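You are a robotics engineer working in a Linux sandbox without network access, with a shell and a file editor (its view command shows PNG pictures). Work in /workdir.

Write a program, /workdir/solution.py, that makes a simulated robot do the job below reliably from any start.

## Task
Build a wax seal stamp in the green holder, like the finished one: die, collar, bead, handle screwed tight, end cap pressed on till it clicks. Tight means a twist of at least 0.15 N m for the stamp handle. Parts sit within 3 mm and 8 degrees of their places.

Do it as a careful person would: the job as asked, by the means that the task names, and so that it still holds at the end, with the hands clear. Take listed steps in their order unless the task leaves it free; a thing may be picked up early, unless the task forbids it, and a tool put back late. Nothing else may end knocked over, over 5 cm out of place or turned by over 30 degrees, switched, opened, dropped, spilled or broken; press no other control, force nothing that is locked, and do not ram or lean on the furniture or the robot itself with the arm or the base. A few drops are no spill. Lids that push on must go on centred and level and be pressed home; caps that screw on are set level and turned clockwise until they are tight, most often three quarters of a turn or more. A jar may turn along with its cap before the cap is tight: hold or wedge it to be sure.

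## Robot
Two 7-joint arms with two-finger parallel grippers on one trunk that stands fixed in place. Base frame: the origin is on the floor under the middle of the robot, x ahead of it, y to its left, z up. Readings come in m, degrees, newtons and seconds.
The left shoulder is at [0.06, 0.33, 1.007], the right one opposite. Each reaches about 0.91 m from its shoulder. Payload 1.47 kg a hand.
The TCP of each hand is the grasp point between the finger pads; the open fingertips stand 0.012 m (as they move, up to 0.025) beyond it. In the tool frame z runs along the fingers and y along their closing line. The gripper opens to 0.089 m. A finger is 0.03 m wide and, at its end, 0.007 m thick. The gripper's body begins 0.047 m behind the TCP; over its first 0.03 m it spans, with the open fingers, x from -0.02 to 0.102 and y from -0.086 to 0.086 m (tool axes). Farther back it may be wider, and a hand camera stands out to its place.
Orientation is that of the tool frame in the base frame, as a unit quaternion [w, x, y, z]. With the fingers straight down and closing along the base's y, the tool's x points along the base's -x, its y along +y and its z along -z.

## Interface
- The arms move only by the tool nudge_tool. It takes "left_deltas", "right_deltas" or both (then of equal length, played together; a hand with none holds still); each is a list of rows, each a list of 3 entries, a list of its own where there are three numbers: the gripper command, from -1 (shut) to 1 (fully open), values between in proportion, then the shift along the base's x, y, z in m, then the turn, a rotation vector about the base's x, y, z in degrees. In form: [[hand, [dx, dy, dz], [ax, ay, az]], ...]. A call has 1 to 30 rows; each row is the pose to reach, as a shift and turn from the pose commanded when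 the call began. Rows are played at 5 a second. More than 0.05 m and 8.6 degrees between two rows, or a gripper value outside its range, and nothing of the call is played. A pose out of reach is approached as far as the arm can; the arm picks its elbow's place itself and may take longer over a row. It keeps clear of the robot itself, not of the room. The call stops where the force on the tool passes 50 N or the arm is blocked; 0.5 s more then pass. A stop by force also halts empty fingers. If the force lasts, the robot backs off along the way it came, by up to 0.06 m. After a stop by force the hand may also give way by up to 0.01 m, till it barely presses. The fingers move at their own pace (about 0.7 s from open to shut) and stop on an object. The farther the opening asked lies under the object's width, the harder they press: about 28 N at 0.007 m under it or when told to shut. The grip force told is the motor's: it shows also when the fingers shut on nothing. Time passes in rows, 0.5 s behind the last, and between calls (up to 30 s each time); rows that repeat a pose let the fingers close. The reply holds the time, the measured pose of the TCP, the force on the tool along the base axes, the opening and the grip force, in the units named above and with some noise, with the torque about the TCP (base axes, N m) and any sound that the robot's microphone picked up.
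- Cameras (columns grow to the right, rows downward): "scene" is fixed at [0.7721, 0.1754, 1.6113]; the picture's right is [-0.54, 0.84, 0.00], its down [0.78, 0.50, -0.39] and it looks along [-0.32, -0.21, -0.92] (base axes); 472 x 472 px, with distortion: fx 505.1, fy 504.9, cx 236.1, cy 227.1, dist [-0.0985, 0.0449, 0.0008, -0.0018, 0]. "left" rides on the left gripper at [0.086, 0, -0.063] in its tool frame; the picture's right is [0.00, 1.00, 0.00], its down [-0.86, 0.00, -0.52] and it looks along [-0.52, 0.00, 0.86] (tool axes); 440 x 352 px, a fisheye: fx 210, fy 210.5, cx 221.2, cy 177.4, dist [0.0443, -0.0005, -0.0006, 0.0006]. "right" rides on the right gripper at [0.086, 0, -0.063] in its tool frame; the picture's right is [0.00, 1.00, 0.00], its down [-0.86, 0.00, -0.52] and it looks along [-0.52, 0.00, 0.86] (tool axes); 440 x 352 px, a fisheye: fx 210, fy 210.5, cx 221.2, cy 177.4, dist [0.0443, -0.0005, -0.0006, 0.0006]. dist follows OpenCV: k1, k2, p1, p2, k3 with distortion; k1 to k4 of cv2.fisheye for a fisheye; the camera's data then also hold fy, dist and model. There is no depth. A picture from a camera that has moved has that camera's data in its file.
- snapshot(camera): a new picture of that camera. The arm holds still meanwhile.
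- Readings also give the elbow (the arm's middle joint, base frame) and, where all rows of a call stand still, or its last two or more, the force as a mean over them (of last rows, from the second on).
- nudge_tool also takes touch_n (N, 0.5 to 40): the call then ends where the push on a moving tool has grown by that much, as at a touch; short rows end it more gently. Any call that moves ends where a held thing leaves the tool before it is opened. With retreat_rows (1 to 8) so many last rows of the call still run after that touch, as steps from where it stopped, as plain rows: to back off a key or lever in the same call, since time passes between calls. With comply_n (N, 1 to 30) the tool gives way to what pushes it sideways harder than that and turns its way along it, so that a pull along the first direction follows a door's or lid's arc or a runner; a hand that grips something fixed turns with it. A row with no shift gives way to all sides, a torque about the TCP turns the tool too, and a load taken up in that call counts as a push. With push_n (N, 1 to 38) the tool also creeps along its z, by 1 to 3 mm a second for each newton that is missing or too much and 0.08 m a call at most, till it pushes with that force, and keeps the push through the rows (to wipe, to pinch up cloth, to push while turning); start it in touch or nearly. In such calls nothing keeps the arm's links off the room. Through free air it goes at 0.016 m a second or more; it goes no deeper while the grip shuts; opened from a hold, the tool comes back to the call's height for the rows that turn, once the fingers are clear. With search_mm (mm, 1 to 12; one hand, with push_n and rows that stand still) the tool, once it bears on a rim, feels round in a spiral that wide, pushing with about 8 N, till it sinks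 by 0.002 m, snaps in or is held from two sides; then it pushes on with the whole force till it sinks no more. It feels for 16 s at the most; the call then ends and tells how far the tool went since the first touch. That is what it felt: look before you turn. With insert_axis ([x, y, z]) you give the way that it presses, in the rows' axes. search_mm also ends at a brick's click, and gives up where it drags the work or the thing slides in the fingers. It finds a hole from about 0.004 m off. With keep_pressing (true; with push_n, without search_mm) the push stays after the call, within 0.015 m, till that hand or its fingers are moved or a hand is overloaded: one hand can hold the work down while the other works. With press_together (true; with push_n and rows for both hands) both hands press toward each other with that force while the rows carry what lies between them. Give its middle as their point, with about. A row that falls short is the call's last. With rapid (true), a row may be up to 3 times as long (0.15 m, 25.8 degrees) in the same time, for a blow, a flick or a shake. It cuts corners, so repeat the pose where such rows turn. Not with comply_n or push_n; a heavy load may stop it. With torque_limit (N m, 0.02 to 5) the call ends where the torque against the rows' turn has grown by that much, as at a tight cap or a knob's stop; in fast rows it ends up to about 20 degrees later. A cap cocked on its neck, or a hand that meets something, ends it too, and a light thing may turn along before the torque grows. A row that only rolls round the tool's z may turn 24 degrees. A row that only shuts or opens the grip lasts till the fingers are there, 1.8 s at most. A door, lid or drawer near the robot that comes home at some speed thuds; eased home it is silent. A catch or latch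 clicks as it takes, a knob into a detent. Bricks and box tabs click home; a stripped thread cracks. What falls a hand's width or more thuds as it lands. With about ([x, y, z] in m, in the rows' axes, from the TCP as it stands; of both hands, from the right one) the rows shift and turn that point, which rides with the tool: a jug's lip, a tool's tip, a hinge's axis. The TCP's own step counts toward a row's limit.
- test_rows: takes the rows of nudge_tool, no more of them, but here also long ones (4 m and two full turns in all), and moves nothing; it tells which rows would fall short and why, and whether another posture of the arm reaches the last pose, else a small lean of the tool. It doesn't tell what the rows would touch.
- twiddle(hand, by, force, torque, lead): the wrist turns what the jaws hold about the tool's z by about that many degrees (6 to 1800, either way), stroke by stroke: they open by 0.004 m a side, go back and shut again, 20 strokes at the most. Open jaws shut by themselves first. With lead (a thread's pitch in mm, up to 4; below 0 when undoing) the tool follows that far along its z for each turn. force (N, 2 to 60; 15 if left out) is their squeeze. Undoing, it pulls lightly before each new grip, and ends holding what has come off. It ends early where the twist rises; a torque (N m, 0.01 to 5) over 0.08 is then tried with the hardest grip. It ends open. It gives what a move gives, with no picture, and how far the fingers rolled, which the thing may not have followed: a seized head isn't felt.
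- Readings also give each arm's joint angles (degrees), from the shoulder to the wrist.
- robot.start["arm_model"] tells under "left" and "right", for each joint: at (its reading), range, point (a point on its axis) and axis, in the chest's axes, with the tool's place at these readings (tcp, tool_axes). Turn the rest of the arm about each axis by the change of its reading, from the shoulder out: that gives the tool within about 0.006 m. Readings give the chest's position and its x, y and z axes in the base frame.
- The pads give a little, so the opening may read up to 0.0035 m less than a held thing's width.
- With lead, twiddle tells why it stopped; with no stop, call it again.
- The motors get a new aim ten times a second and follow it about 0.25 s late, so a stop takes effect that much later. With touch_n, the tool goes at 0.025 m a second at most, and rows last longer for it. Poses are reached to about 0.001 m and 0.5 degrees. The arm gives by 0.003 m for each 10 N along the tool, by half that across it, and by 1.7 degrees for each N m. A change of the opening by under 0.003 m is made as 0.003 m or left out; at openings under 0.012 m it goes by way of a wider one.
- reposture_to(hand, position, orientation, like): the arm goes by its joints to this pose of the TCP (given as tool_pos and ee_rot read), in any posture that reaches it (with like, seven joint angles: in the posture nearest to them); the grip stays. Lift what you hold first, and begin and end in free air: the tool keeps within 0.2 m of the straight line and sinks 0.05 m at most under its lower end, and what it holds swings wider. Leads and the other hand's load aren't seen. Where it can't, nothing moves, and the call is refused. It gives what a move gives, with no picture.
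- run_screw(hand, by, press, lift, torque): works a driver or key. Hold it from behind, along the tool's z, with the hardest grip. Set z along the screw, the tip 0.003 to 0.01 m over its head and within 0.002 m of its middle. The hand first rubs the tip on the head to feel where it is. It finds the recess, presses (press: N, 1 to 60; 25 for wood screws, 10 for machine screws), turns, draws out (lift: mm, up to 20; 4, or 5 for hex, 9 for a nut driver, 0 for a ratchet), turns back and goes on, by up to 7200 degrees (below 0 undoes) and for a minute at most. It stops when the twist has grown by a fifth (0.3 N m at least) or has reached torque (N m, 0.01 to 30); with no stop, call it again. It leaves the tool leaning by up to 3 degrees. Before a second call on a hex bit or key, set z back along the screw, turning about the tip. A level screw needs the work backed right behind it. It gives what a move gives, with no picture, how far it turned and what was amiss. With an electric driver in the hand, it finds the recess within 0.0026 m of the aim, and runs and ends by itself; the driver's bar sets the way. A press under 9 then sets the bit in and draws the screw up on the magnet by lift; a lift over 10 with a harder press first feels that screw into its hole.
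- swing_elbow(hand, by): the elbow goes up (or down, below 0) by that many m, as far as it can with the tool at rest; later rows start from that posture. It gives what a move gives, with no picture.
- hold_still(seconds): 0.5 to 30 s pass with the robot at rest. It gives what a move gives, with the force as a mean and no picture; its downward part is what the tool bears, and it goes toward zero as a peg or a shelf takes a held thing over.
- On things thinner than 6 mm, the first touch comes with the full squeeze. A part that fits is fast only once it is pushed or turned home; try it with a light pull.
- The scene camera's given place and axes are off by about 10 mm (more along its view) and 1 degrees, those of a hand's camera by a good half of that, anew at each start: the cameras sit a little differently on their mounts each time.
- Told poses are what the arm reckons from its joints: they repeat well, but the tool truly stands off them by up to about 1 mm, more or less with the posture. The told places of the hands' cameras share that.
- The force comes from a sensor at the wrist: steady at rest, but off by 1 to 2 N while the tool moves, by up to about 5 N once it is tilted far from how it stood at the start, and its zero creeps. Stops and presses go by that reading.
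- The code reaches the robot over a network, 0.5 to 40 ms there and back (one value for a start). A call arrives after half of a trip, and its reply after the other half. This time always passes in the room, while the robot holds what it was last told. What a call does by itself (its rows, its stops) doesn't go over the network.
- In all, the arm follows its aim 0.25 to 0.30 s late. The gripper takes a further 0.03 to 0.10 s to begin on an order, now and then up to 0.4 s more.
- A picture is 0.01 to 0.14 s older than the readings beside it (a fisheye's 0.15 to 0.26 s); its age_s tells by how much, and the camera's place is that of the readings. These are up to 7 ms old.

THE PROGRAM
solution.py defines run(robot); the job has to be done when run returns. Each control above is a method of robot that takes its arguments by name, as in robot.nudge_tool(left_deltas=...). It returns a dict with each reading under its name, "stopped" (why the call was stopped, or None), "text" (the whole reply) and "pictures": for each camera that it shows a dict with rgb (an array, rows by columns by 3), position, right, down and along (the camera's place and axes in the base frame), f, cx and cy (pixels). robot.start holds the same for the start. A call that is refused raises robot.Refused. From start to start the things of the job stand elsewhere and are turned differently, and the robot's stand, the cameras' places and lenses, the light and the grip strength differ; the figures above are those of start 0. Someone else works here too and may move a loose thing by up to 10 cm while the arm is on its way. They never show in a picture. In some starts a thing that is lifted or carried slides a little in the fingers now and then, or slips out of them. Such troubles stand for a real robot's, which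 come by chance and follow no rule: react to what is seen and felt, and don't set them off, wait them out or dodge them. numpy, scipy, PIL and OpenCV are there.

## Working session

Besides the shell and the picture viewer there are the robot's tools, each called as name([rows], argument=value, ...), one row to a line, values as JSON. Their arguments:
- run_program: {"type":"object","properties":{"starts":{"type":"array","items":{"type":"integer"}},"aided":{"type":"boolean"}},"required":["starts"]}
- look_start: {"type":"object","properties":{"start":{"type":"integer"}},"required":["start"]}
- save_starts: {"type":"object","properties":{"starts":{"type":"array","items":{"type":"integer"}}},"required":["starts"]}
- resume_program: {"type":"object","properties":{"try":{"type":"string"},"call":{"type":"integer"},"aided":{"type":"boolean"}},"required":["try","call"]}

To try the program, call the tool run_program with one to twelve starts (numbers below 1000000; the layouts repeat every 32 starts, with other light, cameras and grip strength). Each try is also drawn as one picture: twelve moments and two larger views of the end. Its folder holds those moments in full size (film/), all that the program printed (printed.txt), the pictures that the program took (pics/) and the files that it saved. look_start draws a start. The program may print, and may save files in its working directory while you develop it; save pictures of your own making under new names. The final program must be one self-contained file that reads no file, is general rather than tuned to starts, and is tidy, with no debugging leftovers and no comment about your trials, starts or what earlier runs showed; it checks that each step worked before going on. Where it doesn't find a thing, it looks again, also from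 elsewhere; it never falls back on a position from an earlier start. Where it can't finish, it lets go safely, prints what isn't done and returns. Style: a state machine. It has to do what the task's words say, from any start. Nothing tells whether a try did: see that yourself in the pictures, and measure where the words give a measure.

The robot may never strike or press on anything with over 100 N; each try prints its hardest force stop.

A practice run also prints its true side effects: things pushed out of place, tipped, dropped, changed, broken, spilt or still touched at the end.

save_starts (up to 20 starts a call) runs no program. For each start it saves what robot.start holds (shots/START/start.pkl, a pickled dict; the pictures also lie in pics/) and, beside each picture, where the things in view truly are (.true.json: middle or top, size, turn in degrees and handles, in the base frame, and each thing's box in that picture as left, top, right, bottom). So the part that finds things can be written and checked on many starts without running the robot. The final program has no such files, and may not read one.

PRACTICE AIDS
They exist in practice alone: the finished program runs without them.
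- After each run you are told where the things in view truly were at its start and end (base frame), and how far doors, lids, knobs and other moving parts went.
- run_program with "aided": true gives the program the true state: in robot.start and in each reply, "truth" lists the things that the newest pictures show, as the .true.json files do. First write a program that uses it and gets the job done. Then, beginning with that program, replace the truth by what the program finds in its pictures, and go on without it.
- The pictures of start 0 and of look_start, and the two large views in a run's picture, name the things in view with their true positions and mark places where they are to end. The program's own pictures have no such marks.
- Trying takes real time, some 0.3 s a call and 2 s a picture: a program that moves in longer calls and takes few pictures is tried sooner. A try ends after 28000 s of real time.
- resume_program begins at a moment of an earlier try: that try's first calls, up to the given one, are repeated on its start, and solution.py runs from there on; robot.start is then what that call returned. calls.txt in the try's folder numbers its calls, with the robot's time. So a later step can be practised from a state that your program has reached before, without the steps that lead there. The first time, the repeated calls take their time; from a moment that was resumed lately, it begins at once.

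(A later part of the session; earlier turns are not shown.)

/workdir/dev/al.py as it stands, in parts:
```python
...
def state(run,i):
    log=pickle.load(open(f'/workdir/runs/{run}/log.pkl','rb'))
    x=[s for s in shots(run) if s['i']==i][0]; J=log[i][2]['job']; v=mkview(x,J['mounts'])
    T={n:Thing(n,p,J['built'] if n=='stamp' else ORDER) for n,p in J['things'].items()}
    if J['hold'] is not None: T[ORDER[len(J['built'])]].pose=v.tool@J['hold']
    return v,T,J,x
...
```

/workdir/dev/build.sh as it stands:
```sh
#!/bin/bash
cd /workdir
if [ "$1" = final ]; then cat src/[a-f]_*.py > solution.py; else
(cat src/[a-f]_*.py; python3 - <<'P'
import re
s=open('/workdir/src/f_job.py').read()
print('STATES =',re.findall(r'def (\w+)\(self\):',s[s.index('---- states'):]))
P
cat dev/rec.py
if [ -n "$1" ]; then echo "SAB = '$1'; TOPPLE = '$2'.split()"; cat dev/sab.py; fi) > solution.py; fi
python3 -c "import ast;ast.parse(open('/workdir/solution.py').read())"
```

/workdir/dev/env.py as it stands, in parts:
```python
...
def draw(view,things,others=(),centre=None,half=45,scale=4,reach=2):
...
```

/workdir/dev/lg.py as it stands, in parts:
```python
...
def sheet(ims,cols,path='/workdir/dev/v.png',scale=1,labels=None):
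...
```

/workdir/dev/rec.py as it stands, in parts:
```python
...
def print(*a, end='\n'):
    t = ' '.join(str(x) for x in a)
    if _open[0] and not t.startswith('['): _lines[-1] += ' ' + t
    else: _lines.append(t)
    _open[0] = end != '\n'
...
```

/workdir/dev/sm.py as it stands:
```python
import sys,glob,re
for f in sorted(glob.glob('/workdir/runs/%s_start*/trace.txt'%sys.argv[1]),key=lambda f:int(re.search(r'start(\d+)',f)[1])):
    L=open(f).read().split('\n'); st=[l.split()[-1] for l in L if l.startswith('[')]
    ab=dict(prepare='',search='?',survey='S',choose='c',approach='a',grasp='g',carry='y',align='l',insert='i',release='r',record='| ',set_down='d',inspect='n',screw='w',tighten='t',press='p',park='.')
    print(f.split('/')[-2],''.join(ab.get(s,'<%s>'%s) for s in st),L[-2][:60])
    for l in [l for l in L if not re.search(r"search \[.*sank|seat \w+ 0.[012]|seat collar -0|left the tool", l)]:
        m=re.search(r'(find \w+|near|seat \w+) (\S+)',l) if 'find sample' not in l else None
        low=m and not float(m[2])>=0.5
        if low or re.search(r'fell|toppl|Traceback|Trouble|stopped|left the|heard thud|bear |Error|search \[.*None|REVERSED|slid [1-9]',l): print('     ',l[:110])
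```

run_program(starts=[219,220,221,222,223,224,225,226,227,228,229,230])

```text
start 219: the program ran to its end; ended at 522 s after 159 calls; force stops 0; side effects: none; picture: runs/038_start219/film.png
truly, at the start (base frame, m): die holder middle [0.608, -0.069, 0.773], turned -171.0 degrees; square bee die middle [0.752, -0.186, 0.784], turned -4.0 degrees; stamp collar middle [0.647, 0.031, 0.766], turned 60.0 degrees; porcelain bead middle [0.577, 0.022, 0.766], turned 34.0 degrees; stamp handle middle [0.723, 0.087, 0.775], turned 145.0 degrees; brass end cap middle [0.566, 0.11, 0.766], turned 47.0 degrees; finished seal stamp middle [0.69, -0.165, 0.811], turned -100.0 degrees
truly, at the end (base frame, m): die holder middle [0.608, -0.069, 0.773], turned -172.0 degrees; square bee die middle [0.608, -0.069, 0.806], turned 9.0 degrees; stamp collar middle [0.609, -0.069, 0.801], turned 70.0 degrees; porcelain bead middle [0.608, -0.068, 0.813], turned -20.0 degrees; stamp handle middle [0.608, -0.069, 0.849], turned 156.0 degrees; brass end cap middle [0.608, -0.069, 0.878], turned 35.0 degrees; finished seal stamp middle [0.69, -0.165, 0.811], turned -100.0 degrees
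truly, parts that move: top check of the blue pad turns from 0 (shut) to 170 (open) degrees: -0 at the start, -0 to -0 on the way, -0 at the end; top check of the purple pad turns from 0 (shut) to 170 (open) degrees: -0 at the start, -0 to -0 on the way, -0 at the end; black album cover turns from 0 (shut) to 178 (open) degrees: -0 at the start, -0 to -0 on the way, -0 at the end
The stamp is built.

start 220: the program ran to its end; ended at 484 s after 143 calls; force stops 0; side effects: none; picture: runs/038_start220/film.png
truly, at the start (base frame, m): die holder middle [0.541, -0.256, 0.773], turned 76.0 degrees; square bee die middle [0.691, -0.184, 0.784], turned 72.0 degrees; stamp collar middle [0.732, 0.119, 0.766], turned -47.0 degrees; porcelain bead middle [0.538, 0.017, 0.766], turned 82.0 degrees; stamp handle middle [0.549, -0.102, 0.775], turned 42.0 degrees; brass end cap middle [0.726, -0.093, 0.766], turned 25.0 degrees; finished seal stamp middle [0.64, -0.265, 0.811], turned -100.0 degrees
truly, at the end (base frame, m): die holder middle [0.541, -0.256, 0.773], turned 75.0 degrees; square bee die middle [0.541, -0.256, 0.806], turned 76.0 degrees; stamp collar middle [0.541, -0.257, 0.801], turned -75.0 degrees; porcelain bead middle [0.542, -0.256, 0.813], turned 54.0 degrees; stamp handle middle [0.541, -0.256, 0.849], turned 19.0 degrees; brass end cap middle [0.541, -0.256, 0.878], turned 26.0 degrees; finished seal stamp middle [0.64, -0.265, 0.811], turned -100.0 degrees
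truly, parts that move: red diamond book cover turns from 0 (shut) to 178 (open) degrees: -0 at the start, -0 to -0 on the way, -0 at the end; top check of the blue pad turns from 0 (shut) to 170 (open) degrees: -0 at the start, -0 to -0 on the way, -0 at the end; top check of the purple pad turns from 0 (shut) to 170 (open) degrees: -0 at the start, -0 to -0 on the way, -0 at the end; black album cover turns from 0 (shut) to 178 (open) degrees: -0 at the start, -0 to -0 on the way, -0 at the end
The cap left the fingers.
The stamp is built.

start 221: the program ran to its end; ended at 522 s after 160 calls; force stops 0; side effects: none; picture: runs/038_start221/film.png
truly, at the start (base frame, m): die holder middle [0.626, -0.04, 0.773], turned 28.0 degrees; square bee die middle [0.727, 0.004, 0.784], turned 69.0 degrees; stamp collar middle [0.67, 0.139, 0.766], turned 92.0 degrees; porcelain bead middle [0.554, -0.184, 0.766], turned -176.0 degrees; stamp handle middle [0.552, 0.133, 0.775], turned -154.0 degrees; brass end cap middle [0.761, -0.046, 0.766], turned -73.0 degrees; finished seal stamp middle [0.69, -0.215, 0.811], turned -100.0 degrees
truly, at the end (base frame, m): die holder middle [0.626, -0.04, 0.773], turned 28.0 degrees; square bee die middle [0.626, -0.04, 0.806], turned 28.0 degrees; stamp collar middle [0.627, -0.04, 0.801], turned 81.0 degrees; porcelain bead middle [0.627, -0.04, 0.813], turned -166.0 degrees; stamp handle middle [0.626, -0.04, 0.849], turned 128.0 degrees; brass end cap middle [0.626, -0.04, 0.878], turned -70.0 degrees; finished seal stamp middle [0.69, -0.215, 0.811], turned -100.0 degrees
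truly, parts that move: top check of the blue pad turns from 0 (shut) to 170 (open) degrees: -0 at the start, -0 to -0 on the way, -0 at the end; top check of the purple pad turns from 0 (shut) to 170 (open) degrees: -0 at the start, -0 to -0 on the way, -0 at the end
The collar left the fingers.
The stamp is built.

start 222: the program ran to its end; ended at 641 s after 199 calls; force stops 0; side effects: none; picture: runs/038_start222/film.png
truly, at the start (base frame, m): die holder middle [0.643, -0.051, 0.773], turned 12.0 degrees; square bee die middle [0.56, 0.035, 0.784], turned 155.0 degrees; stamp collar middle [0.63, 0.046, 0.766], turned 75.0 degrees; porcelain bead middle [0.684, 0.161, 0.766], turned 4.0 degrees; stamp handle middle [0.783, -0.061, 0.775], turned -174.0 degrees; brass end cap middle [0.6, -0.173, 0.766], turned 7.0 degrees; finished seal stamp middle [0.69, -0.265, 0.811], turned -100.0 degrees
truly, at the end (base frame, m): die holder middle [0.642, -0.052, 0.773], turned 12.0 degrees; square bee die middle [0.642, -0.052, 0.806], turned 102.0 degrees; stamp collar middle [0.642, -0.052, 0.801], turned 11.0 degrees; porcelain bead middle [0.643, -0.052, 0.813], turned -15.0 degrees; stamp handle middle [0.642, -0.052, 0.849], turned -123.0 degrees; brass end cap middle [0.642, -0.052, 0.878], turned 15.0 degrees; finished seal stamp middle [0.69, -0.265, 0.811], turned -100.0 degrees
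truly, parts that move: red diamond book cover turns from 0 (shut) to 178 (open) degrees: -0 at the start, -0 to -0 on the way, -0 at the end; top check of the blue pad turns from 0 (shut) to 170 (open) degrees: -0 at the start, -0 to -0 on the way, -0 at the end
The handle left the fingers.
The handle left the fingers.
The stamp is built.

start 223: the program ran to its end; ended at 421 s after 123 calls; force stops 0; side effects: none; picture: runs/038_start223/film.png
truly, at the start (base frame, m): die holder middle [0.665, -0.105, 0.773], turned 89.0 degrees; square bee die middle [0.673, 0.045, 0.784], turned -77.0 degrees; stamp collar middle [0.594, 0.044, 0.766], turned 67.0 degrees; porcelain bead middle [0.552, -0.147, 0.766], turned -141.0 degrees; stamp handle middle [0.519, 0.073, 0.775], turned -52.0 degrees; brass end cap middle [0.614, 0.141, 0.766], turned 37.0 degrees; finished seal stamp middle [0.64, -0.215, 0.811], turned -100.0 degrees
truly, at the end (base frame, m): die holder middle [0.665, -0.105, 0.773], turned 88.0 degrees; square bee die middle [0.665, -0.105, 0.806], turned -92.0 degrees; stamp collar middle [0.666, -0.104, 0.801], turned 66.0 degrees; porcelain bead middle [0.665, -0.105, 0.813], turned -174.0 degrees; stamp handle middle [0.665, -0.105, 0.849], turned -127.0 degrees; brass end cap middle [0.665, -0.105, 0.878], turned 17.0 degrees; finished seal stamp middle [0.64, -0.215, 0.811], turned -100.0 degrees
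truly, parts that move: red diamond book cover turns from 0 (shut) to 178 (open) degrees: -0 at the start, -0 to -0 on the way, -0 at the end; top check of the blue pad turns from 0 (shut) to 170 (open) degrees: -0 at the start, -0 to -0 on the way, -0 at the end; top check of the purple pad turns from 0 (shut) to 170 (open) degrees: -0 at the start, -0 to -0 on the way, -0 at the end
The stamp is built.

start 224: the program ran to its end; ended at 477 s after 145 calls; force stops 0; side effects: none; picture: runs/038_start224/film.png
truly, at the start (base frame, m): die holder middle [0.574, 0.085, 0.773], turned 12.0 degrees; square bee die middle [0.618, 0.201, 0.784], turned 67.0 degrees; stamp collar middle [0.669, 0.158, 0.766], turned 174.0 degrees; porcelain bead middle [0.755, -0.029, 0.766], turned 69.0 degrees; stamp handle middle [0.584, -0.114, 0.775], turned -77.0 degrees; brass end cap middle [0.74, 0.114, 0.766], turned -140.0 degrees; finished seal stamp middle [0.69, -0.165, 0.811], turned -100.0 degrees
truly, at the end (base frame, m): die holder middle [0.573, 0.085, 0.773], turned 12.0 degrees; square bee die middle [0.574, 0.085, 0.806], turned 12.0 degrees; porcelain bead middle [0.574, 0.084, 0.813], turned 85.0 degrees; stamp handle middle [0.574, 0.085, 0.849], turned -137.0 degrees; brass end cap middle [0.574, 0.085, 0.878], turned -148.0 degrees; finished seal stamp middle [0.69, -0.165, 0.811], turned -100.0 degrees
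truly, parts that move: top check of the blue pad turns from 0 (shut) to 170 (open) degrees: -0 at the start, -0 to -0 on the way, -0 at the end; top check of the purple pad turns from 0 (shut) to 170 (open) degrees: -0 at the start, -0 to -0 on the way, -0 at the end; black album cover turns from 0 (shut) to 178 (open) degrees: -0 at the start, -0 to -0 on the way, -0 at the end
The stamp is built.

start 225: the program ran to its end; ended at 689 s after 218 calls; force stops 0; side effects: none; picture: runs/038_start225/film.png
truly, at the start (base frame, m): die holder middle [0.691, -0.096, 0.773], turned 67.0 degrees; square bee die middle [0.69, -0.186, 0.784], turned -4.0 degrees; stamp collar middle [0.735, 0.062, 0.766], turned 43.0 degrees; porcelain bead middle [0.61, 0.177, 0.766], turned 165.0 degrees; stamp handle middle [0.621, -0.249, 0.775], turned 140.0 degrees; brass end cap middle [0.678, 0.033, 0.766], turned -95.0 degrees; finished seal stamp middle [0.69, -0.265, 0.811], turned -100.0 degrees
truly, at the end (base frame, m): die holder middle [0.691, -0.096, 0.773], turned 67.0 degrees; square bee die middle [0.691, -0.096, 0.806], turned -22.0 degrees; stamp collar middle [0.691, -0.096, 0.801], turned 34.0 degrees; porcelain bead middle [0.691, -0.096, 0.813], turned 154.0 degrees; stamp handle middle [0.691, -0.096, 0.849], turned -152.0 degrees; brass end cap middle [0.691, -0.096, 0.878], turned -102.0 degrees; finished seal stamp middle [0.69, -0.265, 0.811], turned -100.0 degrees
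truly, parts that move: red diamond book cover turns from 0 (shut) to 178 (open) degrees: -0 at the start, -0 to -0 on the way, -0 at the end; top check of the blue pad turns from 0 (shut) to 170 (open) degrees: -0 at the start, -0 to -0 on the way, -0 at the end; top check of the purple pad turns from 0 (shut) to 170 (open) degrees: -0 at the start, -0 to -0 on the way, -0 at the end
The stamp is built.

start 226: the program ran to its end; ended at 433 s after 127 calls; force stops 0; side effects: none; picture: runs/038_start226/film.png
truly, at the start (base frame, m): die holder middle [0.64, 0.057, 0.773], turned 113.0 degrees; square bee die middle [0.631, 0.191, 0.784], turned 125.0 degrees; stamp collar middle [0.746, 0.203, 0.766], turned -93.0 degrees; porcelain bead middle [0.706, 0.254, 0.766], turned -84.0 degrees; stamp handle middle [0.639, -0.18, 0.775], turned 116.0 degrees; brass end cap middle [0.753, -0.008, 0.766], turned 20.0 degrees; finished seal stamp middle [0.69, -0.115, 0.811], turned -100.0 degrees
truly, at the end (base frame, m): die holder middle [0.64, 0.057, 0.773], turned 113.0 degrees; square bee die middle [0.64, 0.058, 0.806], turned 113.0 degrees; stamp collar middle [0.641, 0.058, 0.801], turned -107.0 degrees; porcelain bead middle [0.64, 0.058, 0.813], turned -101.0 degrees; stamp handle middle [0.64, 0.058, 0.849], turned -151.0 degrees; brass end cap middle [0.64, 0.058, 0.878], turned 28.0 degrees
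truly, parts that move: black album cover turns from 0 (shut) to 178 (open) degrees: -0 at the start, -0 to -0 on the way, -0 at the end; top check of the blue pad turns from 0 (shut) to 170 (open) degrees: -0 at the start, -0 to -0 on the way, -0 at the end; top check of the purple pad turns from 0 (shut) to 170 (open) degrees: -0 at the start, -0 to -0 on the way, -0 at the end
The stamp is built.

start 227: the program ran to its end; ended at 419 s after 122 calls; force stops 0; side effects: none; picture: runs/038_start227/film.png
truly, at the start (base frame, m): die holder middle [0.665, 0.036, 0.773], turned 173.0 degrees; square bee die middle [0.657, 0.26, 0.784], turned -177.0 degrees; stamp collar middle [0.712, 0.241, 0.766], turned -174.0 degrees; porcelain bead middle [0.78, 0.027, 0.766], turned 76.0 degrees; stamp handle middle [0.563, 0.186, 0.775], turned -140.0 degrees; brass end cap middle [0.635, 0.157, 0.766], turned 34.0 degrees; finished seal stamp middle [0.69, -0.115, 0.811], turned -100.0 degrees
truly, at the end (base frame, m): die holder middle [0.664, 0.036, 0.773], turned 172.0 degrees; square bee die middle [0.664, 0.036, 0.806], turned 174.0 degrees; stamp collar middle [0.664, 0.035, 0.801], turned 169.0 degrees; porcelain bead middle [0.665, 0.036, 0.813], turned 79.0 degrees; stamp handle middle [0.664, 0.036, 0.849], turned 125.0 degrees; brass end cap middle [0.664, 0.036, 0.878], turned 25.0 degrees
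truly, parts that move: black album cover turns from 0 (shut) to 178 (open) degrees: -0 at the start, -0 to -0 on the way, -0 at the end; top check of the blue pad turns from 0 (shut) to 170 (open) degrees: -0 at the start, -0 to -0 on the way, -0 at the end; top check of the purple pad turns from 0 (shut) to 170 (open) degrees: -0 at the start, -0 to -0 on the way, -0 at the end
The stamp is built.

start 228: the program ran to its end; ended at 433 s after 125 calls; force stops 0; side effects: none; picture: runs/038_start228/film.png
truly, at the start (base frame, m): die holder middle [0.66, 0.046, 0.773], turned -136.0 degrees; square bee die middle [0.715, -0.108, 0.784], turned -168.0 degrees; stamp collar middle [0.575, -0.287, 0.766], turned -165.0 degrees; porcelain bead middle [0.641, -0.087, 0.766], turned -102.0 degrees; stamp handle middle [0.545, -0.067, 0.775], turned 136.0 degrees; brass end cap middle [0.634, -0.159, 0.766], turned 105.0 degrees; finished seal stamp middle [0.64, -0.315, 0.811], turned -100.0 degrees
truly, at the end (base frame, m): die holder middle [0.66, 0.046, 0.773], turned -138.0 degrees; square bee die middle [0.66, 0.046, 0.806], turned -136.0 degrees; stamp collar middle [0.661, 0.046, 0.801], turned -154.0 degrees; porcelain bead middle [0.661, 0.046, 0.813], turned -94.0 degrees; stamp handle middle [0.66, 0.046, 0.849], turned -168.0 degrees; brass end cap middle [0.66, 0.046, 0.878], turned 120.0 degrees; finished seal stamp middle [0.64, -0.315, 0.811], turned -100.0 degrees
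truly, parts that move: red diamond book cover turns from 0 (shut) to 178 (open) degrees: -0 at the start, -0 to -0 on the way, -0 at the end; top check of the blue pad turns from 0 (shut) to 170 (open) degrees: -0 at the start, -0 to -0 on the way, -0 at the end; top check of the purple pad turns from 0 (shut) to 170 (open) degrees: -0 at the start, -0 to -0 on the way, -0 at the end
The stamp is built.

start 229: the program ran to its end; ended at 486 s after 145 calls; force stops 0; side effects: none; picture: runs/038_start229/film.png
truly, at the start (base frame, m): die holder middle [0.668, -0.024, 0.773], turned 69.0 degrees; square bee die middle [0.647, 0.084, 0.784], turned -77.0 degrees; stamp collar middle [0.611, -0.14, 0.766], turned 47.0 degrees; porcelain bead middle [0.616, 0.153, 0.766], turned -175.0 degrees; stamp handle middle [0.68, -0.13, 0.775], turned -54.0 degrees; brass end cap middle [0.686, 0.134, 0.766], turned -66.0 degrees
truly, at the end (base frame, m): die holder middle [0.668, -0.024, 0.773], turned 68.0 degrees; square bee die middle [0.668, -0.024, 0.806], turned -111.0 degrees; porcelain bead middle [0.668, -0.024, 0.813], turned 173.0 degrees; stamp handle middle [0.668, -0.024, 0.849], turned -139.0 degrees; brass end cap middle [0.668, -0.024, 0.878], turned -79.0 degrees; finished seal stamp middle [0.69, -0.215, 0.811], turned -100.0 degrees
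truly, parts that move: top check of the blue pad turns from 0 (shut) to 170 (open) degrees: -0 at the start, -0 to -0 on the way, -0 at the end; top check of the purple pad turns from 0 (shut) to 170 (open) degrees: -0 at the start, -0 to -0 on the way, -0 at the end
The stamp is built.

start 230: the program ran to its end; ended at 432 s after 127 calls; force stops 0; side effects: none; picture: runs/038_start230/film.png
truly, at the start (base frame, m): die holder middle [0.626, 0.067, 0.773], turned -92.0 degrees; square bee die middle [0.645, -0.047, 0.784], turned 155.0 degrees; stamp collar middle [0.706, 0.121, 0.766], turned 93.0 degrees; porcelain bead middle [0.745, -0.223, 0.766], turned -170.0 degrees; stamp handle middle [0.611, -0.2, 0.775], turned 169.0 degrees; brass end cap middle [0.723, -0.082, 0.766], turned -34.0 degrees; finished seal stamp middle [0.69, -0.315, 0.811], turned -100.0 degrees
truly, at the end (base frame, m): die holder middle [0.626, 0.067, 0.773], turned -92.0 degrees; square bee die middle [0.626, 0.067, 0.806], turned 179.0 degrees; stamp collar middle [0.625, 0.068, 0.801], turned 72.0 degrees; porcelain bead middle [0.626, 0.068, 0.813], turned -143.0 degrees; stamp handle middle [0.626, 0.067, 0.849], turned -163.0 degrees; brass end cap middle [0.626, 0.067, 0.878], turned -20.0 degrees; finished seal stamp middle [0.69, -0.315, 0.811], turned -100.0 degrees
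truly, parts that move: red diamond book cover turns from 0 (shut) to 178 (open) degrees: -0 at the start, -0 to -0 on the way, -0 at the end
The stamp is built.
```

```bash
cd /workdir; ls runs/038_start225 runs/038_start225/pics | head -30; cut -c1-110 runs/038_start225/calls.txt | sed -n '1,3p;75,170p'
```

```text
runs/038_start225:
calls.txt
film
film.png
pics
printed.txt
solution.py

runs/038_start225/pics:
000_left.json
000_left.png
000_right.json
000_right.png
000_scene.json
000_scene.png
005_left.json
005_left.png
008_left.json
008_left.png
011_left.json
011_left.png
013_left.json
013_left.png
016_left.json
016_left.png
021_right.json
021_right.png
023_right.json
023_right.png
026_right.json
1 3.4 s reposture_to
2 7.0 s reposture_to
3 10.9 s nudge_tool
75 216.6 s snapshot
76 220.2 s nudge_tool
77 220.2 s snapshot
78 226.5 s nudge_tool
79 226.5 s snapshot
80 230.9 s nudge_tool
81 230.9 s snapshot
82 236.1 s nudge_tool
83 236.1 s snapshot
84 240.4 s nudge_tool
85 240.4 s snapshot
86 244.8 s nudge_tool
87 244.8 s snapshot
88 244.8 s test_rows
89 249.6 s nudge_tool
90 253.5 s nudge_tool
91 253.5 s snapshot
92 257.9 s nudge_tool
93 257.9 s snapshot
94 263.1 s nudge_tool
95 263.1 s snapshot
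96 267.4 s nudge_tool
97 267.4 s snapshot
98 271.8 s nudge_tool
99 271.8 s snapshot
100 296.8 s nudge_tool
101 296.8 s snapshot
102 300.4 s nudge_tool
103 300.4 s snapshot
104 303.9 s nudge_tool
105 303.9 s snapshot
106 312.1 s nudge_tool
107 312.1 s snapshot
108 317.3 s nudge_tool
109 317.3 s snapshot
110 322.4 s nudge_tool
111 322.4 s snapshot
112 325.0 s test_rows
113 329.9 s nudge_tool
114 330.0 s snapshot
115 331.3 s nudge_tool
116 333.7 s nudge_tool
117 335.5 s nudge_tool
118 339.7 s nudge_tool
119 339.7 s snapshot
120 341.1 s nudge_tool
121 347.7 s nudge_tool
122 350.2 s nudge_tool
123 351.9 s nudge_tool
124 354.3 s nudge_tool
125 354.3 s snapshot
126 355.1 s test_rows
127 361.6 s nudge_tool
128 363.2 s reposture_to
129 363.7 s test_rows
130 370.4 s nudge_tool
131 371.7 s nudge_tool
132 371.7 s snapshot
133 373.1 s nudge_tool
134 375.4 s nudge_tool
135 376.7 s nudge_tool
136 382.1 s nudge_tool
137 382.1 s snapshot
138 383.6 s nudge_tool
139 390.1 s nudge_tool
140 391.0 s nudge_tool
141 392.8 s nudge_tool
142 395.1 s nudge_tool
143 395.1 s snapshot
144 397.4 s test_rows
145 402.8 s nudge_tool
146 402.9 s test_rows
147 409.6 s nudge_tool
148 411.2 s nudge_tool
149 411.2 s snapshot
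150 412.6 s nudge_tool
151 414.9 s nudge_tool
152 416.4 s nudge_tool
153 419.7 s nudge_tool
154 423.9 s nudge_tool
155 425.4 s nudge_tool
156 428.0 s nudge_tool
157 428.0 s test_rows
158 434.1 s nudge_tool
159 435.4 s nudge_tool
160 441.0 s nudge_tool
161 441.0 s snapshot
162 446.1 s nudge_tool
163 446.1 s snapshot
164 451.1 s nudge_tool
165 451.1 s snapshot
166 455.3 s test_rows
167 461.6 s nudge_tool
168 461.6 s snapshot
169 463.0 s nudge_tool
170 465.4 s nudge_tool
```

View /workdir/runs/038_start225/film.png

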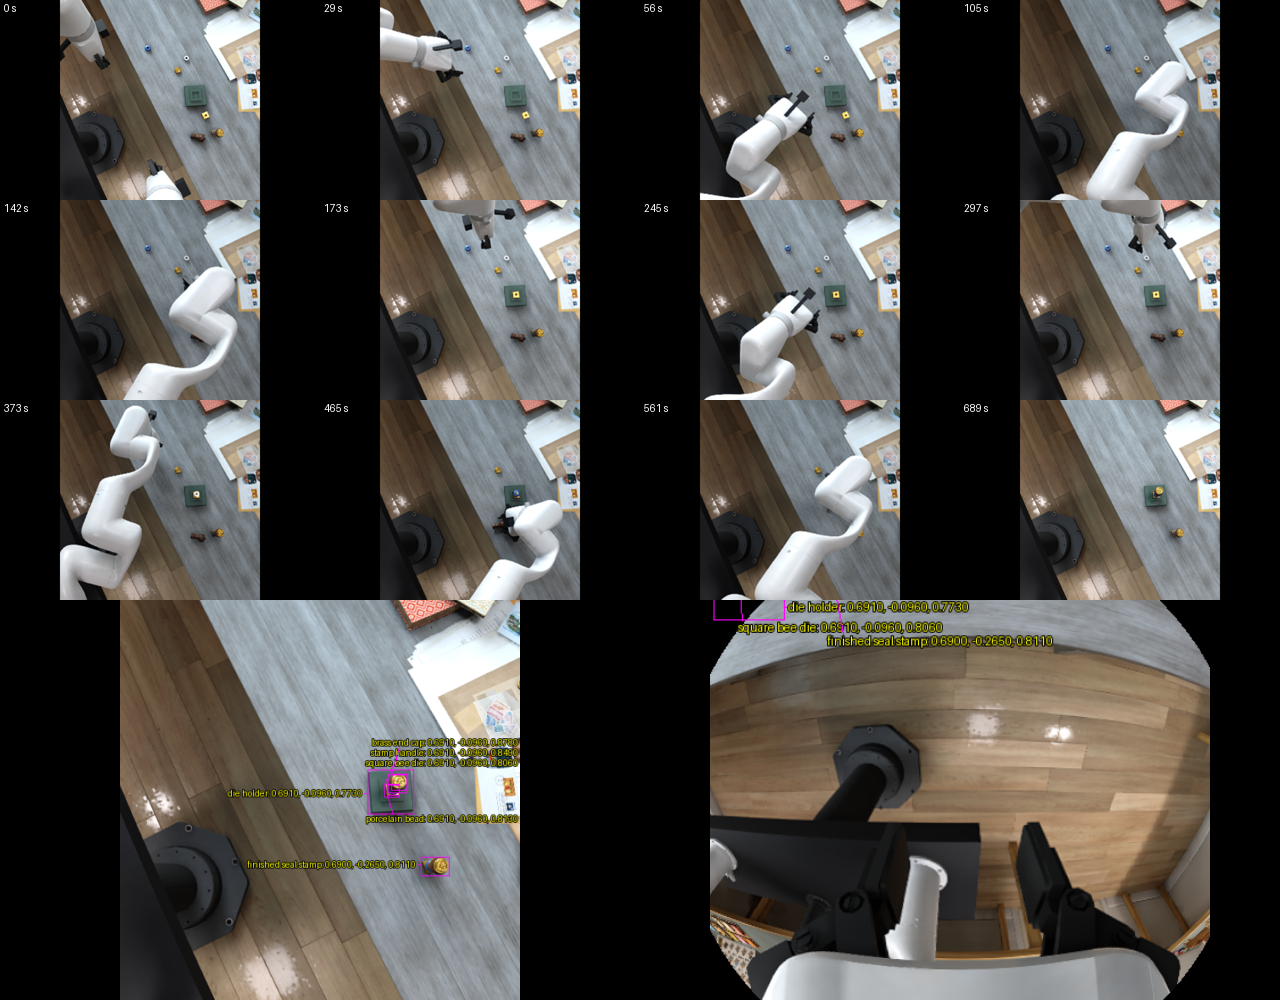

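```bash
cd /workdir; dev/build.sh
```

```text
(no output)
```

run_program(starts=[222,225], aided=true)

```text
start 222: the program ran to its end; ended at 697 s after 226 calls; force stops 0; side effects: none; picture: runs/039_start222/film.png
truly, at the start (base frame, m): die holder middle [0.643, -0.051, 0.773], turned 12.0 degrees; square bee die middle [0.56, 0.035, 0.784], turned 155.0 degrees; stamp collar middle [0.63, 0.046, 0.766], turned 75.0 degrees; porcelain bead middle [0.684, 0.161, 0.766], turned 4.0 degrees; stamp handle middle [0.783, -0.061, 0.775], turned -174.0 degrees; brass end cap middle [0.6, -0.173, 0.766], turned 7.0 degrees; finished seal stamp middle [0.69, -0.265, 0.811], turned -100.0 degrees
truly, at the end (base frame, m): die holder middle [0.643, -0.051, 0.773], turned 12.0 degrees; square bee die middle [0.642, -0.004, 0.784], turned 127.0 degrees; stamp collar middle [0.63, 0.046, 0.766], turned 75.0 degrees; porcelain bead middle [0.684, 0.161, 0.766], turned 4.0 degrees; stamp handle middle [0.783, -0.061, 0.775], turned -174.0 degrees; brass end cap middle [0.6, -0.173, 0.766], turned 7.0 degrees; finished seal stamp middle [0.69, -0.265, 0.811], turned -100.0 degrees
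truly, parts that move: red diamond book cover turns from 0 (shut) to 178 (open) degrees: -0 at the start, -0 to -0 on the way, -0 at the end; top check of the blue pad turns from 0 (shut) to 170 (open) degrees: -0 at the start, -0 to -0 on the way, -0 at the end
Not done: die, collar, bead, handle, cap

start 225: the program ran to its end; ended at 481 s after 147 calls; force stops 0; side effects: none; picture: runs/039_start225/film.png
truly, at the start (base frame, m): die holder middle [0.691, -0.096, 0.773], turned 67.0 degrees; square bee die middle [0.69, -0.186, 0.784], turned -4.0 degrees; stamp collar middle [0.735, 0.062, 0.766], turned 43.0 degrees; porcelain bead middle [0.61, 0.177, 0.766], turned 165.0 degrees; stamp handle middle [0.621, -0.249, 0.775], turned 140.0 degrees; brass end cap middle [0.678, 0.033, 0.766], turned -95.0 degrees; finished seal stamp middle [0.69, -0.265, 0.811], turned -100.0 degrees
truly, at the end (base frame, m): die holder middle [0.691, -0.096, 0.773], turned 66.0 degrees; square bee die middle [0.691, -0.096, 0.806], turned -23.0 degrees; stamp collar middle [0.692, -0.096, 0.801], turned 33.0 degrees; porcelain bead middle [0.692, -0.096, 0.813], turned 143.0 degrees; stamp handle middle [0.691, -0.096, 0.849], turned 121.0 degrees; brass end cap middle [0.691, -0.096, 0.878], turned -102.0 degrees; finished seal stamp middle [0.69, -0.265, 0.811], turned -100.0 degrees
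truly, parts that move: red diamond book cover turns from 0 (shut) to 178 (open) degrees: -0 at the start, -0 to -0 on the way, -0 at the end; top check of the blue pad turns from 0 (shut) to 170 (open) degrees: -0 at the start, -0 to -0 on the way, -0 at the end; top check of the purple pad turns from 0 (shut) to 170 (open) degrees: -0 at the start, -0 to -0 on the way, -0 at the end
The stamp is built.
```

```bash
cd /workdir; dev/build.sh final; python3 dev/sm.py 039 | grep -v "search rest"; sed -n '1,90p' runs/039_start225/trace.txt | cut -c1-150
```

```text
039_start222 Scagy?n?n?n?S?n?n?ncacag?S?n?n?n?S<give_up>. Not done: die, collar, bead, handle, cap
      The die left the fingers.
         find die 0
         find die 0
         find die 0
         find die 0.40 *[0.632 0.007 0.784]U 0.27 [ 0.641 -0.001  0.79 ]L
         find die 0
         find die 0
         find die 0.30 *[0.633 0.004 0.784]U
         find die 0.29 *[ 0.6   -0.174  0.784]U 0.27 [0.634 0.006 0.784]U 0.25 [ 0.639 -0.003  0.793]L
         find cap 0.48 *[0.63  0.012 0.773]L 0.45 [0.634 0.008 0.765]U
         seat die -0.0
         find die 0.45 *[ 0.601 -0.173  0.784]U
         find die 0
         seat die -0.0
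         find die 0.45 *[ 0.602 -0.173  0.784]U
         find die 0
         seat die -0.0
         find die 0.44 *[ 0.602 -0.173  0.784]U
         find die 0
         find die 0.29 *[ 0.642 -0.001  0.79 ]L 0.28 [0.633 0.007 0.784]U
039_start225 Scagylir| cagylir| cagylir| cagydncagydncagyliwtr| cagylipr| . The stamp is built.
         hold [-0.    0.33] slid 1.8 0.0 [0.6]
[0 0s] prepare
[2 7s] survey
   find holder 0.60 *[ 0.702 -0.095  0.773]U
   find sample 0.66 *[ 0.692 -0.264  0.81 ]U
   find bead 0.78 *[0.609 0.178 0.767]U 0.54 [0.613 0.175 0.773]L
   find handle 0.87 *[ 0.623 -0.247  0.774]L
   find die 0.81 *[ 0.692 -0.184  0.784]U 0.24 [0.678 0.032 0.784]U 0.22 [ 0.707 -0.186  0.769]L
   find cap 0.90 *[0.678 0.034 0.765]U 0.42 [0.679 0.035 0.773]L
   find collar 0.91 *[0.735 0.063 0.766]U 0.38 [ 0.856 -0.094  0.77 ]L
[24 56s] choose
die right mount [58.  0.  0.] 0 False [38. -0.  0.] [ 0.69 -0.1 ]
[25 56s] approach
   pic 27 true-believed [-1.3 -1.2 -0.5] tilt 0 yaw -4.0
   near 0.92 [ 0.2 -0.5] 
[27 91s] grasp
[30 96s] carry
[31 99s] align
   pic 32 true-believed [-1.4 -0.5 -0.4] tilt 0 yaw -25.0
   hold [-0.3   0.25] slid 0.0 0.2 [0.99]
   holder [ 0.87 -0.67] 1.00
[32 99s] insert
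   feel rest 0.1 [-2.2, -1.1, 4.5]
[34 105s] release
   holder [-0.07  0.07] 0.97
   seat die 0.92
[37 109s] record
[37 109s] choose
collar left mount [-22.  15.   0.] -6 False [-34.  15.   0.] [ 0.69 -0.1 ]
[40 115s] approach
   pic 42 true-believed [-0.1 -0.5  0. ] tilt 0 yaw 43.0
   near 0.9 [-1.2 -0.2] 
[42 122s] grasp
[45 127s] carry
[46 131s] align
   pic 47 true-believed [-0.9  0.2 -1. ] tilt 1 yaw 33.0
   hold [-1.5   0.45] slid 0.0 0.0 [0.75]
   holder [-3.16  0.32] 1.00 stamp [0.61 0.27] 0.88
[47 131s] insert
   feel rest 8.8 [0.3, -0.5, -0.5]
   feel rest 1.9 [-2.2, 1.4, 6.5]
[50 142s] release
   holder [ 0.57 -0.09] 1.00 stamp [0.6  0.09] 0.79
   seat collar 0.64
[53 146s] record
[53 146s] choose
bead right mount [43.  8.  0.] -3 False [20.  8.  0.] [ 0.69 -0.1 ]
[56 153s] approach
   pic 59 true-believed [ 0.9 -1.1 -0.5] tilt 0 yaw 165.0
   near 1.0 [2.4 0.1] 
[59 161s] grasp
[62 166s] carry
[63 172s] align
   pic 64 true-believed [-1.1 -0.3 -0.3] tilt 0 yaw 143.0
   hold [0.26 0.26] slid 0.0 0.0 [0.91]
   holder [ 2.77 -1.03] 1.00 stamp [1.3  1.38] 0.84
[64 172s] insert
   feel rest -0.3 [-1.0, -0.5, 2.8]
   feel rest -0.4 [-3.5, -1.7, 8.6]
[67 181s] release
   holder [0.28 1.07] 1.00 stamp [ 0.36 -0.12] 0.59
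   seat bead 0.87
[70 185s] record
[70 185s] choose
handle left lay [-40.  30.   0.] 0 False [-102.   30.    0.] [ 0.6  -0.16]
[73 193s] approach
   pic 76 true-believed [-1.1 -1.4  0.7] tilt 82 yaw 140.0
   near 0.81 [-1.1 -1.3] 
[76 202s] grasp
[79 207s] carry
[80 212s] set_down
[83 219s] inspect
   pic 89 true-believed [-4.9  2.3  0.6] tilt 81 yaw 145.0
   pic 91 true-believed [-4.9  2.3  0.6] tilt 81 yaw 145.0
   pic 93 true-believed [-4.9  2.3  0.6] tilt 81 yaw 145.0
   find handle 0.94 *[ 0.595 -0.148  0.774]L 0.32 [ 0.601 -0.149  0.774]L 0.24 [ 0.594 -0.154  0.789]U
[93 245s] choose
handle right stand [75. 40.  0.] 0 False [105. -42.   0.] [ 0.61 -0.17]
[94 245s] approach
   pic 96 true-believed [-1.6 -0.1  0.7] tilt 81 yaw 145.0
   near 0.85 [-0.1  0. ] 
[96 254s] grasp
[99 259s] carry
[100 264s] set_down
[103 272s] inspect
   pic 106 true-believed [-2.  -1.8 -2. ] tilt 0 yaw 129.0
   pic 108 true-believed [-2.  -1.8 -2. ] tilt 0 yaw 129.0
   pic 110 true-believed [-2.  -1.8 -2. ] tilt 0 yaw 129.0
   find handle 0.96 *[ 0.616 -0.186  0.789]U
[110 291s] choose
handle right mount [14.  0.  0.] 0 False [20. -0.  0.] [ 0.69 -0.1 ]
```

```bash
cd /workdir; sed -n '10,60p' runs/039_start222/trace.txt | cut -c1-150; cat dev/env.py dev/al.py dev/cl.py; python3 - <<'E'
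import pickle
log=pickle.load(open('/workdir/runs/039_start222/log.pkl','rb'))
last=None
for i,(n,k,r) in enumerate(log):
    for t in r.get('truth',[]) or []:
        if t['name']=='square bee die':
            s=str({a:b for a,b in t.items() if a not in('box','boxes','name','seen_in')})[:300]
            if s!=last: print(i,n,s)
            last=s
E
```

```text
[24 57s] choose
die right mount [51.  0.  0.] 0 False [-2. -0.  0.] [ 0.64 -0.05]
[25 57s] approach
   pic 27 true-believed [ 0.1  0.8 -0.5] tilt 0 yaw 155.0
   near 0.97 [-0.5 -0.4] 
[27 92s] grasp
[30 97s] carry
   stopped: stopped in row 11 (right hand): the held thing left the tool; the commanded pose is now the measured one
The die left the fingers.
[31 100s] search
   holder [-0.67 -0.21] 0.97
   seat die 0.0
   find die 0.56 *[0.631 0.005 0.784]U
[37 110s] inspect
   pic 42 true-believed [11.  -9.1 -0.5] tilt 54 yaw 127.0
   pic 44 true-believed [11.  -9.1 -0.5] tilt 54 yaw 127.0
   pic 46 true-believed [11.  -9.1 -0.5] tilt 54 yaw 127.0
   find die 0
   find collar 0.65 *[0.63  0.046 0.766]U 0.39 [0.626 0.045 0.77 ]L
[46 137s] search
   holder [1.13 0.1 ] 0.96
   seat die 0.0
   find die 0.62 *[0.631 0.007 0.784]U
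[52 153s] inspect
   pic 54 true-believed [ 10.7 -10.9  -0.5] tilt 54 yaw 127.0
   pic 56 true-believed [ 10.7 -10.9  -0.5] tilt 54 yaw 127.0
   pic 58 true-believed [ 10.7 -10.9  -0.5] tilt 54 yaw 127.0
   find die 0
   find collar 0.70 *[0.63  0.046 0.766]U 0.38 [0.625 0.045 0.77 ]L
[58 172s] search
   holder [-0.15 -0.04] 0.97
   seat die 0.0
   find die 0.65 *[0.631 0.007 0.784]U
[64 188s] inspect
   pic 66 true-believed [ 10.8 -11.   -0.5] tilt 54 yaw 127.0
   pic 68 true-believed [ 10.8 -11.   -0.5] tilt 54 yaw 127.0
   pic 70 true-believed [ 10.8 -11.   -0.5] tilt 54 yaw 127.0
   find die 0
   find collar 0.67 *[0.63  0.046 0.766]U 0.38 [0.626 0.045 0.77 ]L
[70 207s] search
[70 207s] survey
   find holder 0.97 *[ 0.642 -0.051  0.773]U
   find sample 0.62 *[ 0.688 -0.265  0.81 ]U
   find bead 0.89 *[0.685 0.161 0.767]U 0.46 [0.686 0.158 0.773]L
   find handle 0.73 *[ 0.782 -0.062  0.774]L 0.33 [0.802 0.477 0.774]L
   find die 0.40 *[0.632 0.007 0.784]U 0.27 [ 0.641 -0.001  0.79 ]L
   find cap 0.87 *[ 0.6   -0.173  0.765]U 0.41 [ 0.604 -0.172  0.773]L
   find collar 0.78 *[0.63  0.046 0.766]U 0.61 [0.632 0.043 0.77 ]L
[92 261s] search
   holder [ 0.35 -0.24] 0.97
   seat die 0.0
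import sys,glob,time,warnings; sys.path.insert(0,'/workdir/dev')
for f in sorted(glob.glob('/workdir/src/[a-e]_*.py')): exec(compile(open(f).read(),f,'exec'))
from lg import *
np.set_printoptions(precision=2,suppress=True,linewidth=200)
def toolpose(last,h):
    q=last[h+'_ee_rot']; return pose(last[h+'_tool_pos'],Rotation.from_quat(q[1:]+q[:1]).as_matrix())
def mkview(x,M):
    T=toolpose(x['last'],x['hand']); c=x['camera']; T[:3,3]=x['pic']['position']-T[:3,:3]@(c if np.linalg.norm(c-CAMERA)>2*MM else CAMERA)
    return View(x['pic'],M[x['hand']],T,x['last'][x['hand']+'_grip_width'])
def from_truth(n,t,flip=False):
    th=Thing(n); c=np.array(t['centre'])
    if n=='handle' and t['tilt']>45:
        R=euler(t['yaw']+180*flip,82); th.pose=pose(c-R@UP*0.029,R)
    else: th.pose=pose([c[0],c[1],t['foot_top_z'][0]],euler(t['yaw']))
    return th
def draw(view,things,others=(),centre=None,half=45,scale=4,reach=2):
    uv0=view.project(things[0].middle if centre is None else centre); u,v=np.clip(uv0,0,[439,351]).astype(int)
    im=cv2.copyMakeBorder(view.rgb.astype(np.uint8),half,half,half,half,0)[v:v+2*half,u:u+2*half]
    im=cv2.resize(im,None,fx=scale,fy=scale,interpolation=cv2.INTER_CUBIC)
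    for t in things:
        L=Outline(t,view,others)
        for p,o in zip(L.uv,L.outer):
            q=(p-[u-half,v-half]+0.5)*scale-0.5
            cv2.circle(im,(int(q[0]*16),int(q[1]*16)),16,(255,0,255) if o else (0,255,0),-1,cv2.LINE_AA,4)
    return im
from env import *
def state(run,i):
    log=pickle.load(open(f'/workdir/runs/{run}/log.pkl','rb'))
    x=[s for s in shots(run) if s['i']==i][0]; J=log[i][2]['job']; v=mkview(x,J['mounts'])
    T={n:Thing(n,p,J['built'] if n=='stamp' else ORDER) for n,p in J['things'].items()}
    if J['hold'] is not None: T[ORDER[len(J['built'])]].pose=v.tool@J['hold']
    return v,T,J,x
if __name__=='__main__':
    ims=[];L=[]
    for a in sys.argv[1:]:
        run,i=a.split(':'); v,T,J,x=state(run,int(i))
        c=T['holder'].pose[:3,3]+UP*0.05
        th=[T[n] for n in ['holder','stamp']+ORDER[len(J['built']):][:1] if n in T]
        ims.append(draw(v,[th[0]],list(T.values()),centre=c,half=50,scale=4)); L.append(a)
    sheet(ims,4,labels=L)
import pickle,sys,numpy as np
log=pickle.load(open(f'/workdir/runs/{sys.argv[1]}/log.pkl','rb'))
for i in range(int(sys.argv[2]),int(sys.argv[3])+1):
    n,kw,r=log[i]
    h='left' if 'left_deltas' in kw or kw.get('hand')=='left' or kw.get('camera')=='left' else 'right'
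    rows=kw.get(h+'_deltas')
    s=f"{i} {n} {h} "+(f"rows {len(rows)} last {np.round(rows[-1][0],2)} {np.round(np.array(rows[-1][1])*1e3,1)} {np.round(rows[-1][2],1)} " if rows else '')+str({k:v for k,v in kw.items() if 'deltas' not in k and k not in('hand','camera')})
    if h+'_tool_pos' in r: s+=f" -> t{r['clock']:.1f} pos {r[h+'_tool_pos']} F {r[h+'_force']} w {r[h+'_grip_width']} {r.get('stopped') or ''} {r.get('heard') or ''}"
    print(s[:330])
0 start {'centre': [0.56, 0.035, 0.784], 'size': [0.025, 0.025, 0.049], 'yaw': 155.0, 'tilt': 0, 'foot_top_z': [0.76, 0.809]}
30 nudge_tool {'centre': [0.561, 0.035, 0.785], 'size': [0.025, 0.025, 0.049], 'yaw': 155.0, 'tilt': 0, 'foot_top_z': [0.76, 0.809]}
31 nudge_tool {'centre': [0.642, -0.004, 0.784], 'size': [0.025, 0.025, 0.049], 'yaw': 127.0, 'tilt': 54, 'foot_top_z': [0.76, 0.809]}
```

```bash
cd /workdir/dev; cat lg.py; python3 - <<'E'
from al import *
run='039_start222'
ims=[];L=[]
for i in (33,35,37,42,44,46):
    try: v,T,J,x=state(run,i)
    except Exception as e: print(i,e); continue
    ims.append(draw(v,[],centre=np.array([0.642,-0.004,0.784]),half=50,scale=4)); L.append(str(i))
sheet(ims,3,labels=L)
E
```

```text
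import pickle,numpy as np,cv2,sys
NAMES={'die holder':'holder','square bee die':'die','stamp collar':'collar','porcelain bead':'bead','stamp handle':'handle','brass end cap':'cap','finished seal stamp':'sample'}
def shots(run):
    log=pickle.load(open(f'/workdir/runs/{run}/log.pkl','rb')); out=[]; last=log[0][2]; T={}
    from scipy.spatial.transform import Rotation
    cam={h:Rotation.from_quat(last[h+'_ee_rot'][1:]+last[h+'_ee_rot'][:1]).inv().apply(np.subtract(last['pictures'][h]['position'],last[h+'_tool_pos'])) for h in ('left','right')}
    for i,(n,kw,r) in enumerate(log):
        for t in r.get('truth',[]) or []: T[NAMES.get(t['name'],t['name'])]=t
        if 'left_tool_pos' in r: last=r
        if n=='snapshot': out.append(dict(i=i,camera=cam[kw['camera']],hand=kw['camera'],pic=r['pictures'][kw['camera']],last=last,truth=dict(T),seen={NAMES.get(t['name']) for t in r.get('truth',[]) or []}))
    return out
def sheet(ims,cols,path='/workdir/dev/v.png',scale=1,labels=None):
    o=[]
    for i,im in enumerate(ims):
        im=np.ascontiguousarray(np.clip(im,0,255).astype(np.uint8)[...,::-1]) if im.ndim==3 else cv2.cvtColor(np.clip(im,0,255).astype(np.uint8),cv2.COLOR_GRAY2BGR)
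        if scale!=1: im=cv2.resize(im,None,fx=scale,fy=scale,interpolation=cv2.INTER_AREA if scale<1 else cv2.INTER_CUBIC)
        cv2.putText(im,str(labels[i] if labels else i),(3,14),0,0.5,(0,0,255),1); o.append(im)
    H=max(i.shape[0] for i in o);W=max(i.shape[1] for i in o)
    o=[cv2.copyMakeBorder(i,0,H-i.shape[0],0,W-i.shape[1],0) for i in o]
    while len(o)%cols: o.append(o[0]*0)
    cv2.imwrite(path,np.vstack([np.hstack(o[i:i+cols]) for i in range(0,len(o),cols)]))
if __name__=='__main__':
    S=shots(sys.argv[1]); idx=eval(sys.argv[2]) if len(sys.argv)>2 else range(len(S))
    sheet([S[i]['pic']['rgb'] for i in idx],int(sys.argv[3]) if len(sys.argv)>3 else 4,scale=float(sys.argv[4]) if len(sys.argv)>4 else 1,labels=['%d:%d'%(i,S[i]['i']) for i in idx])
```

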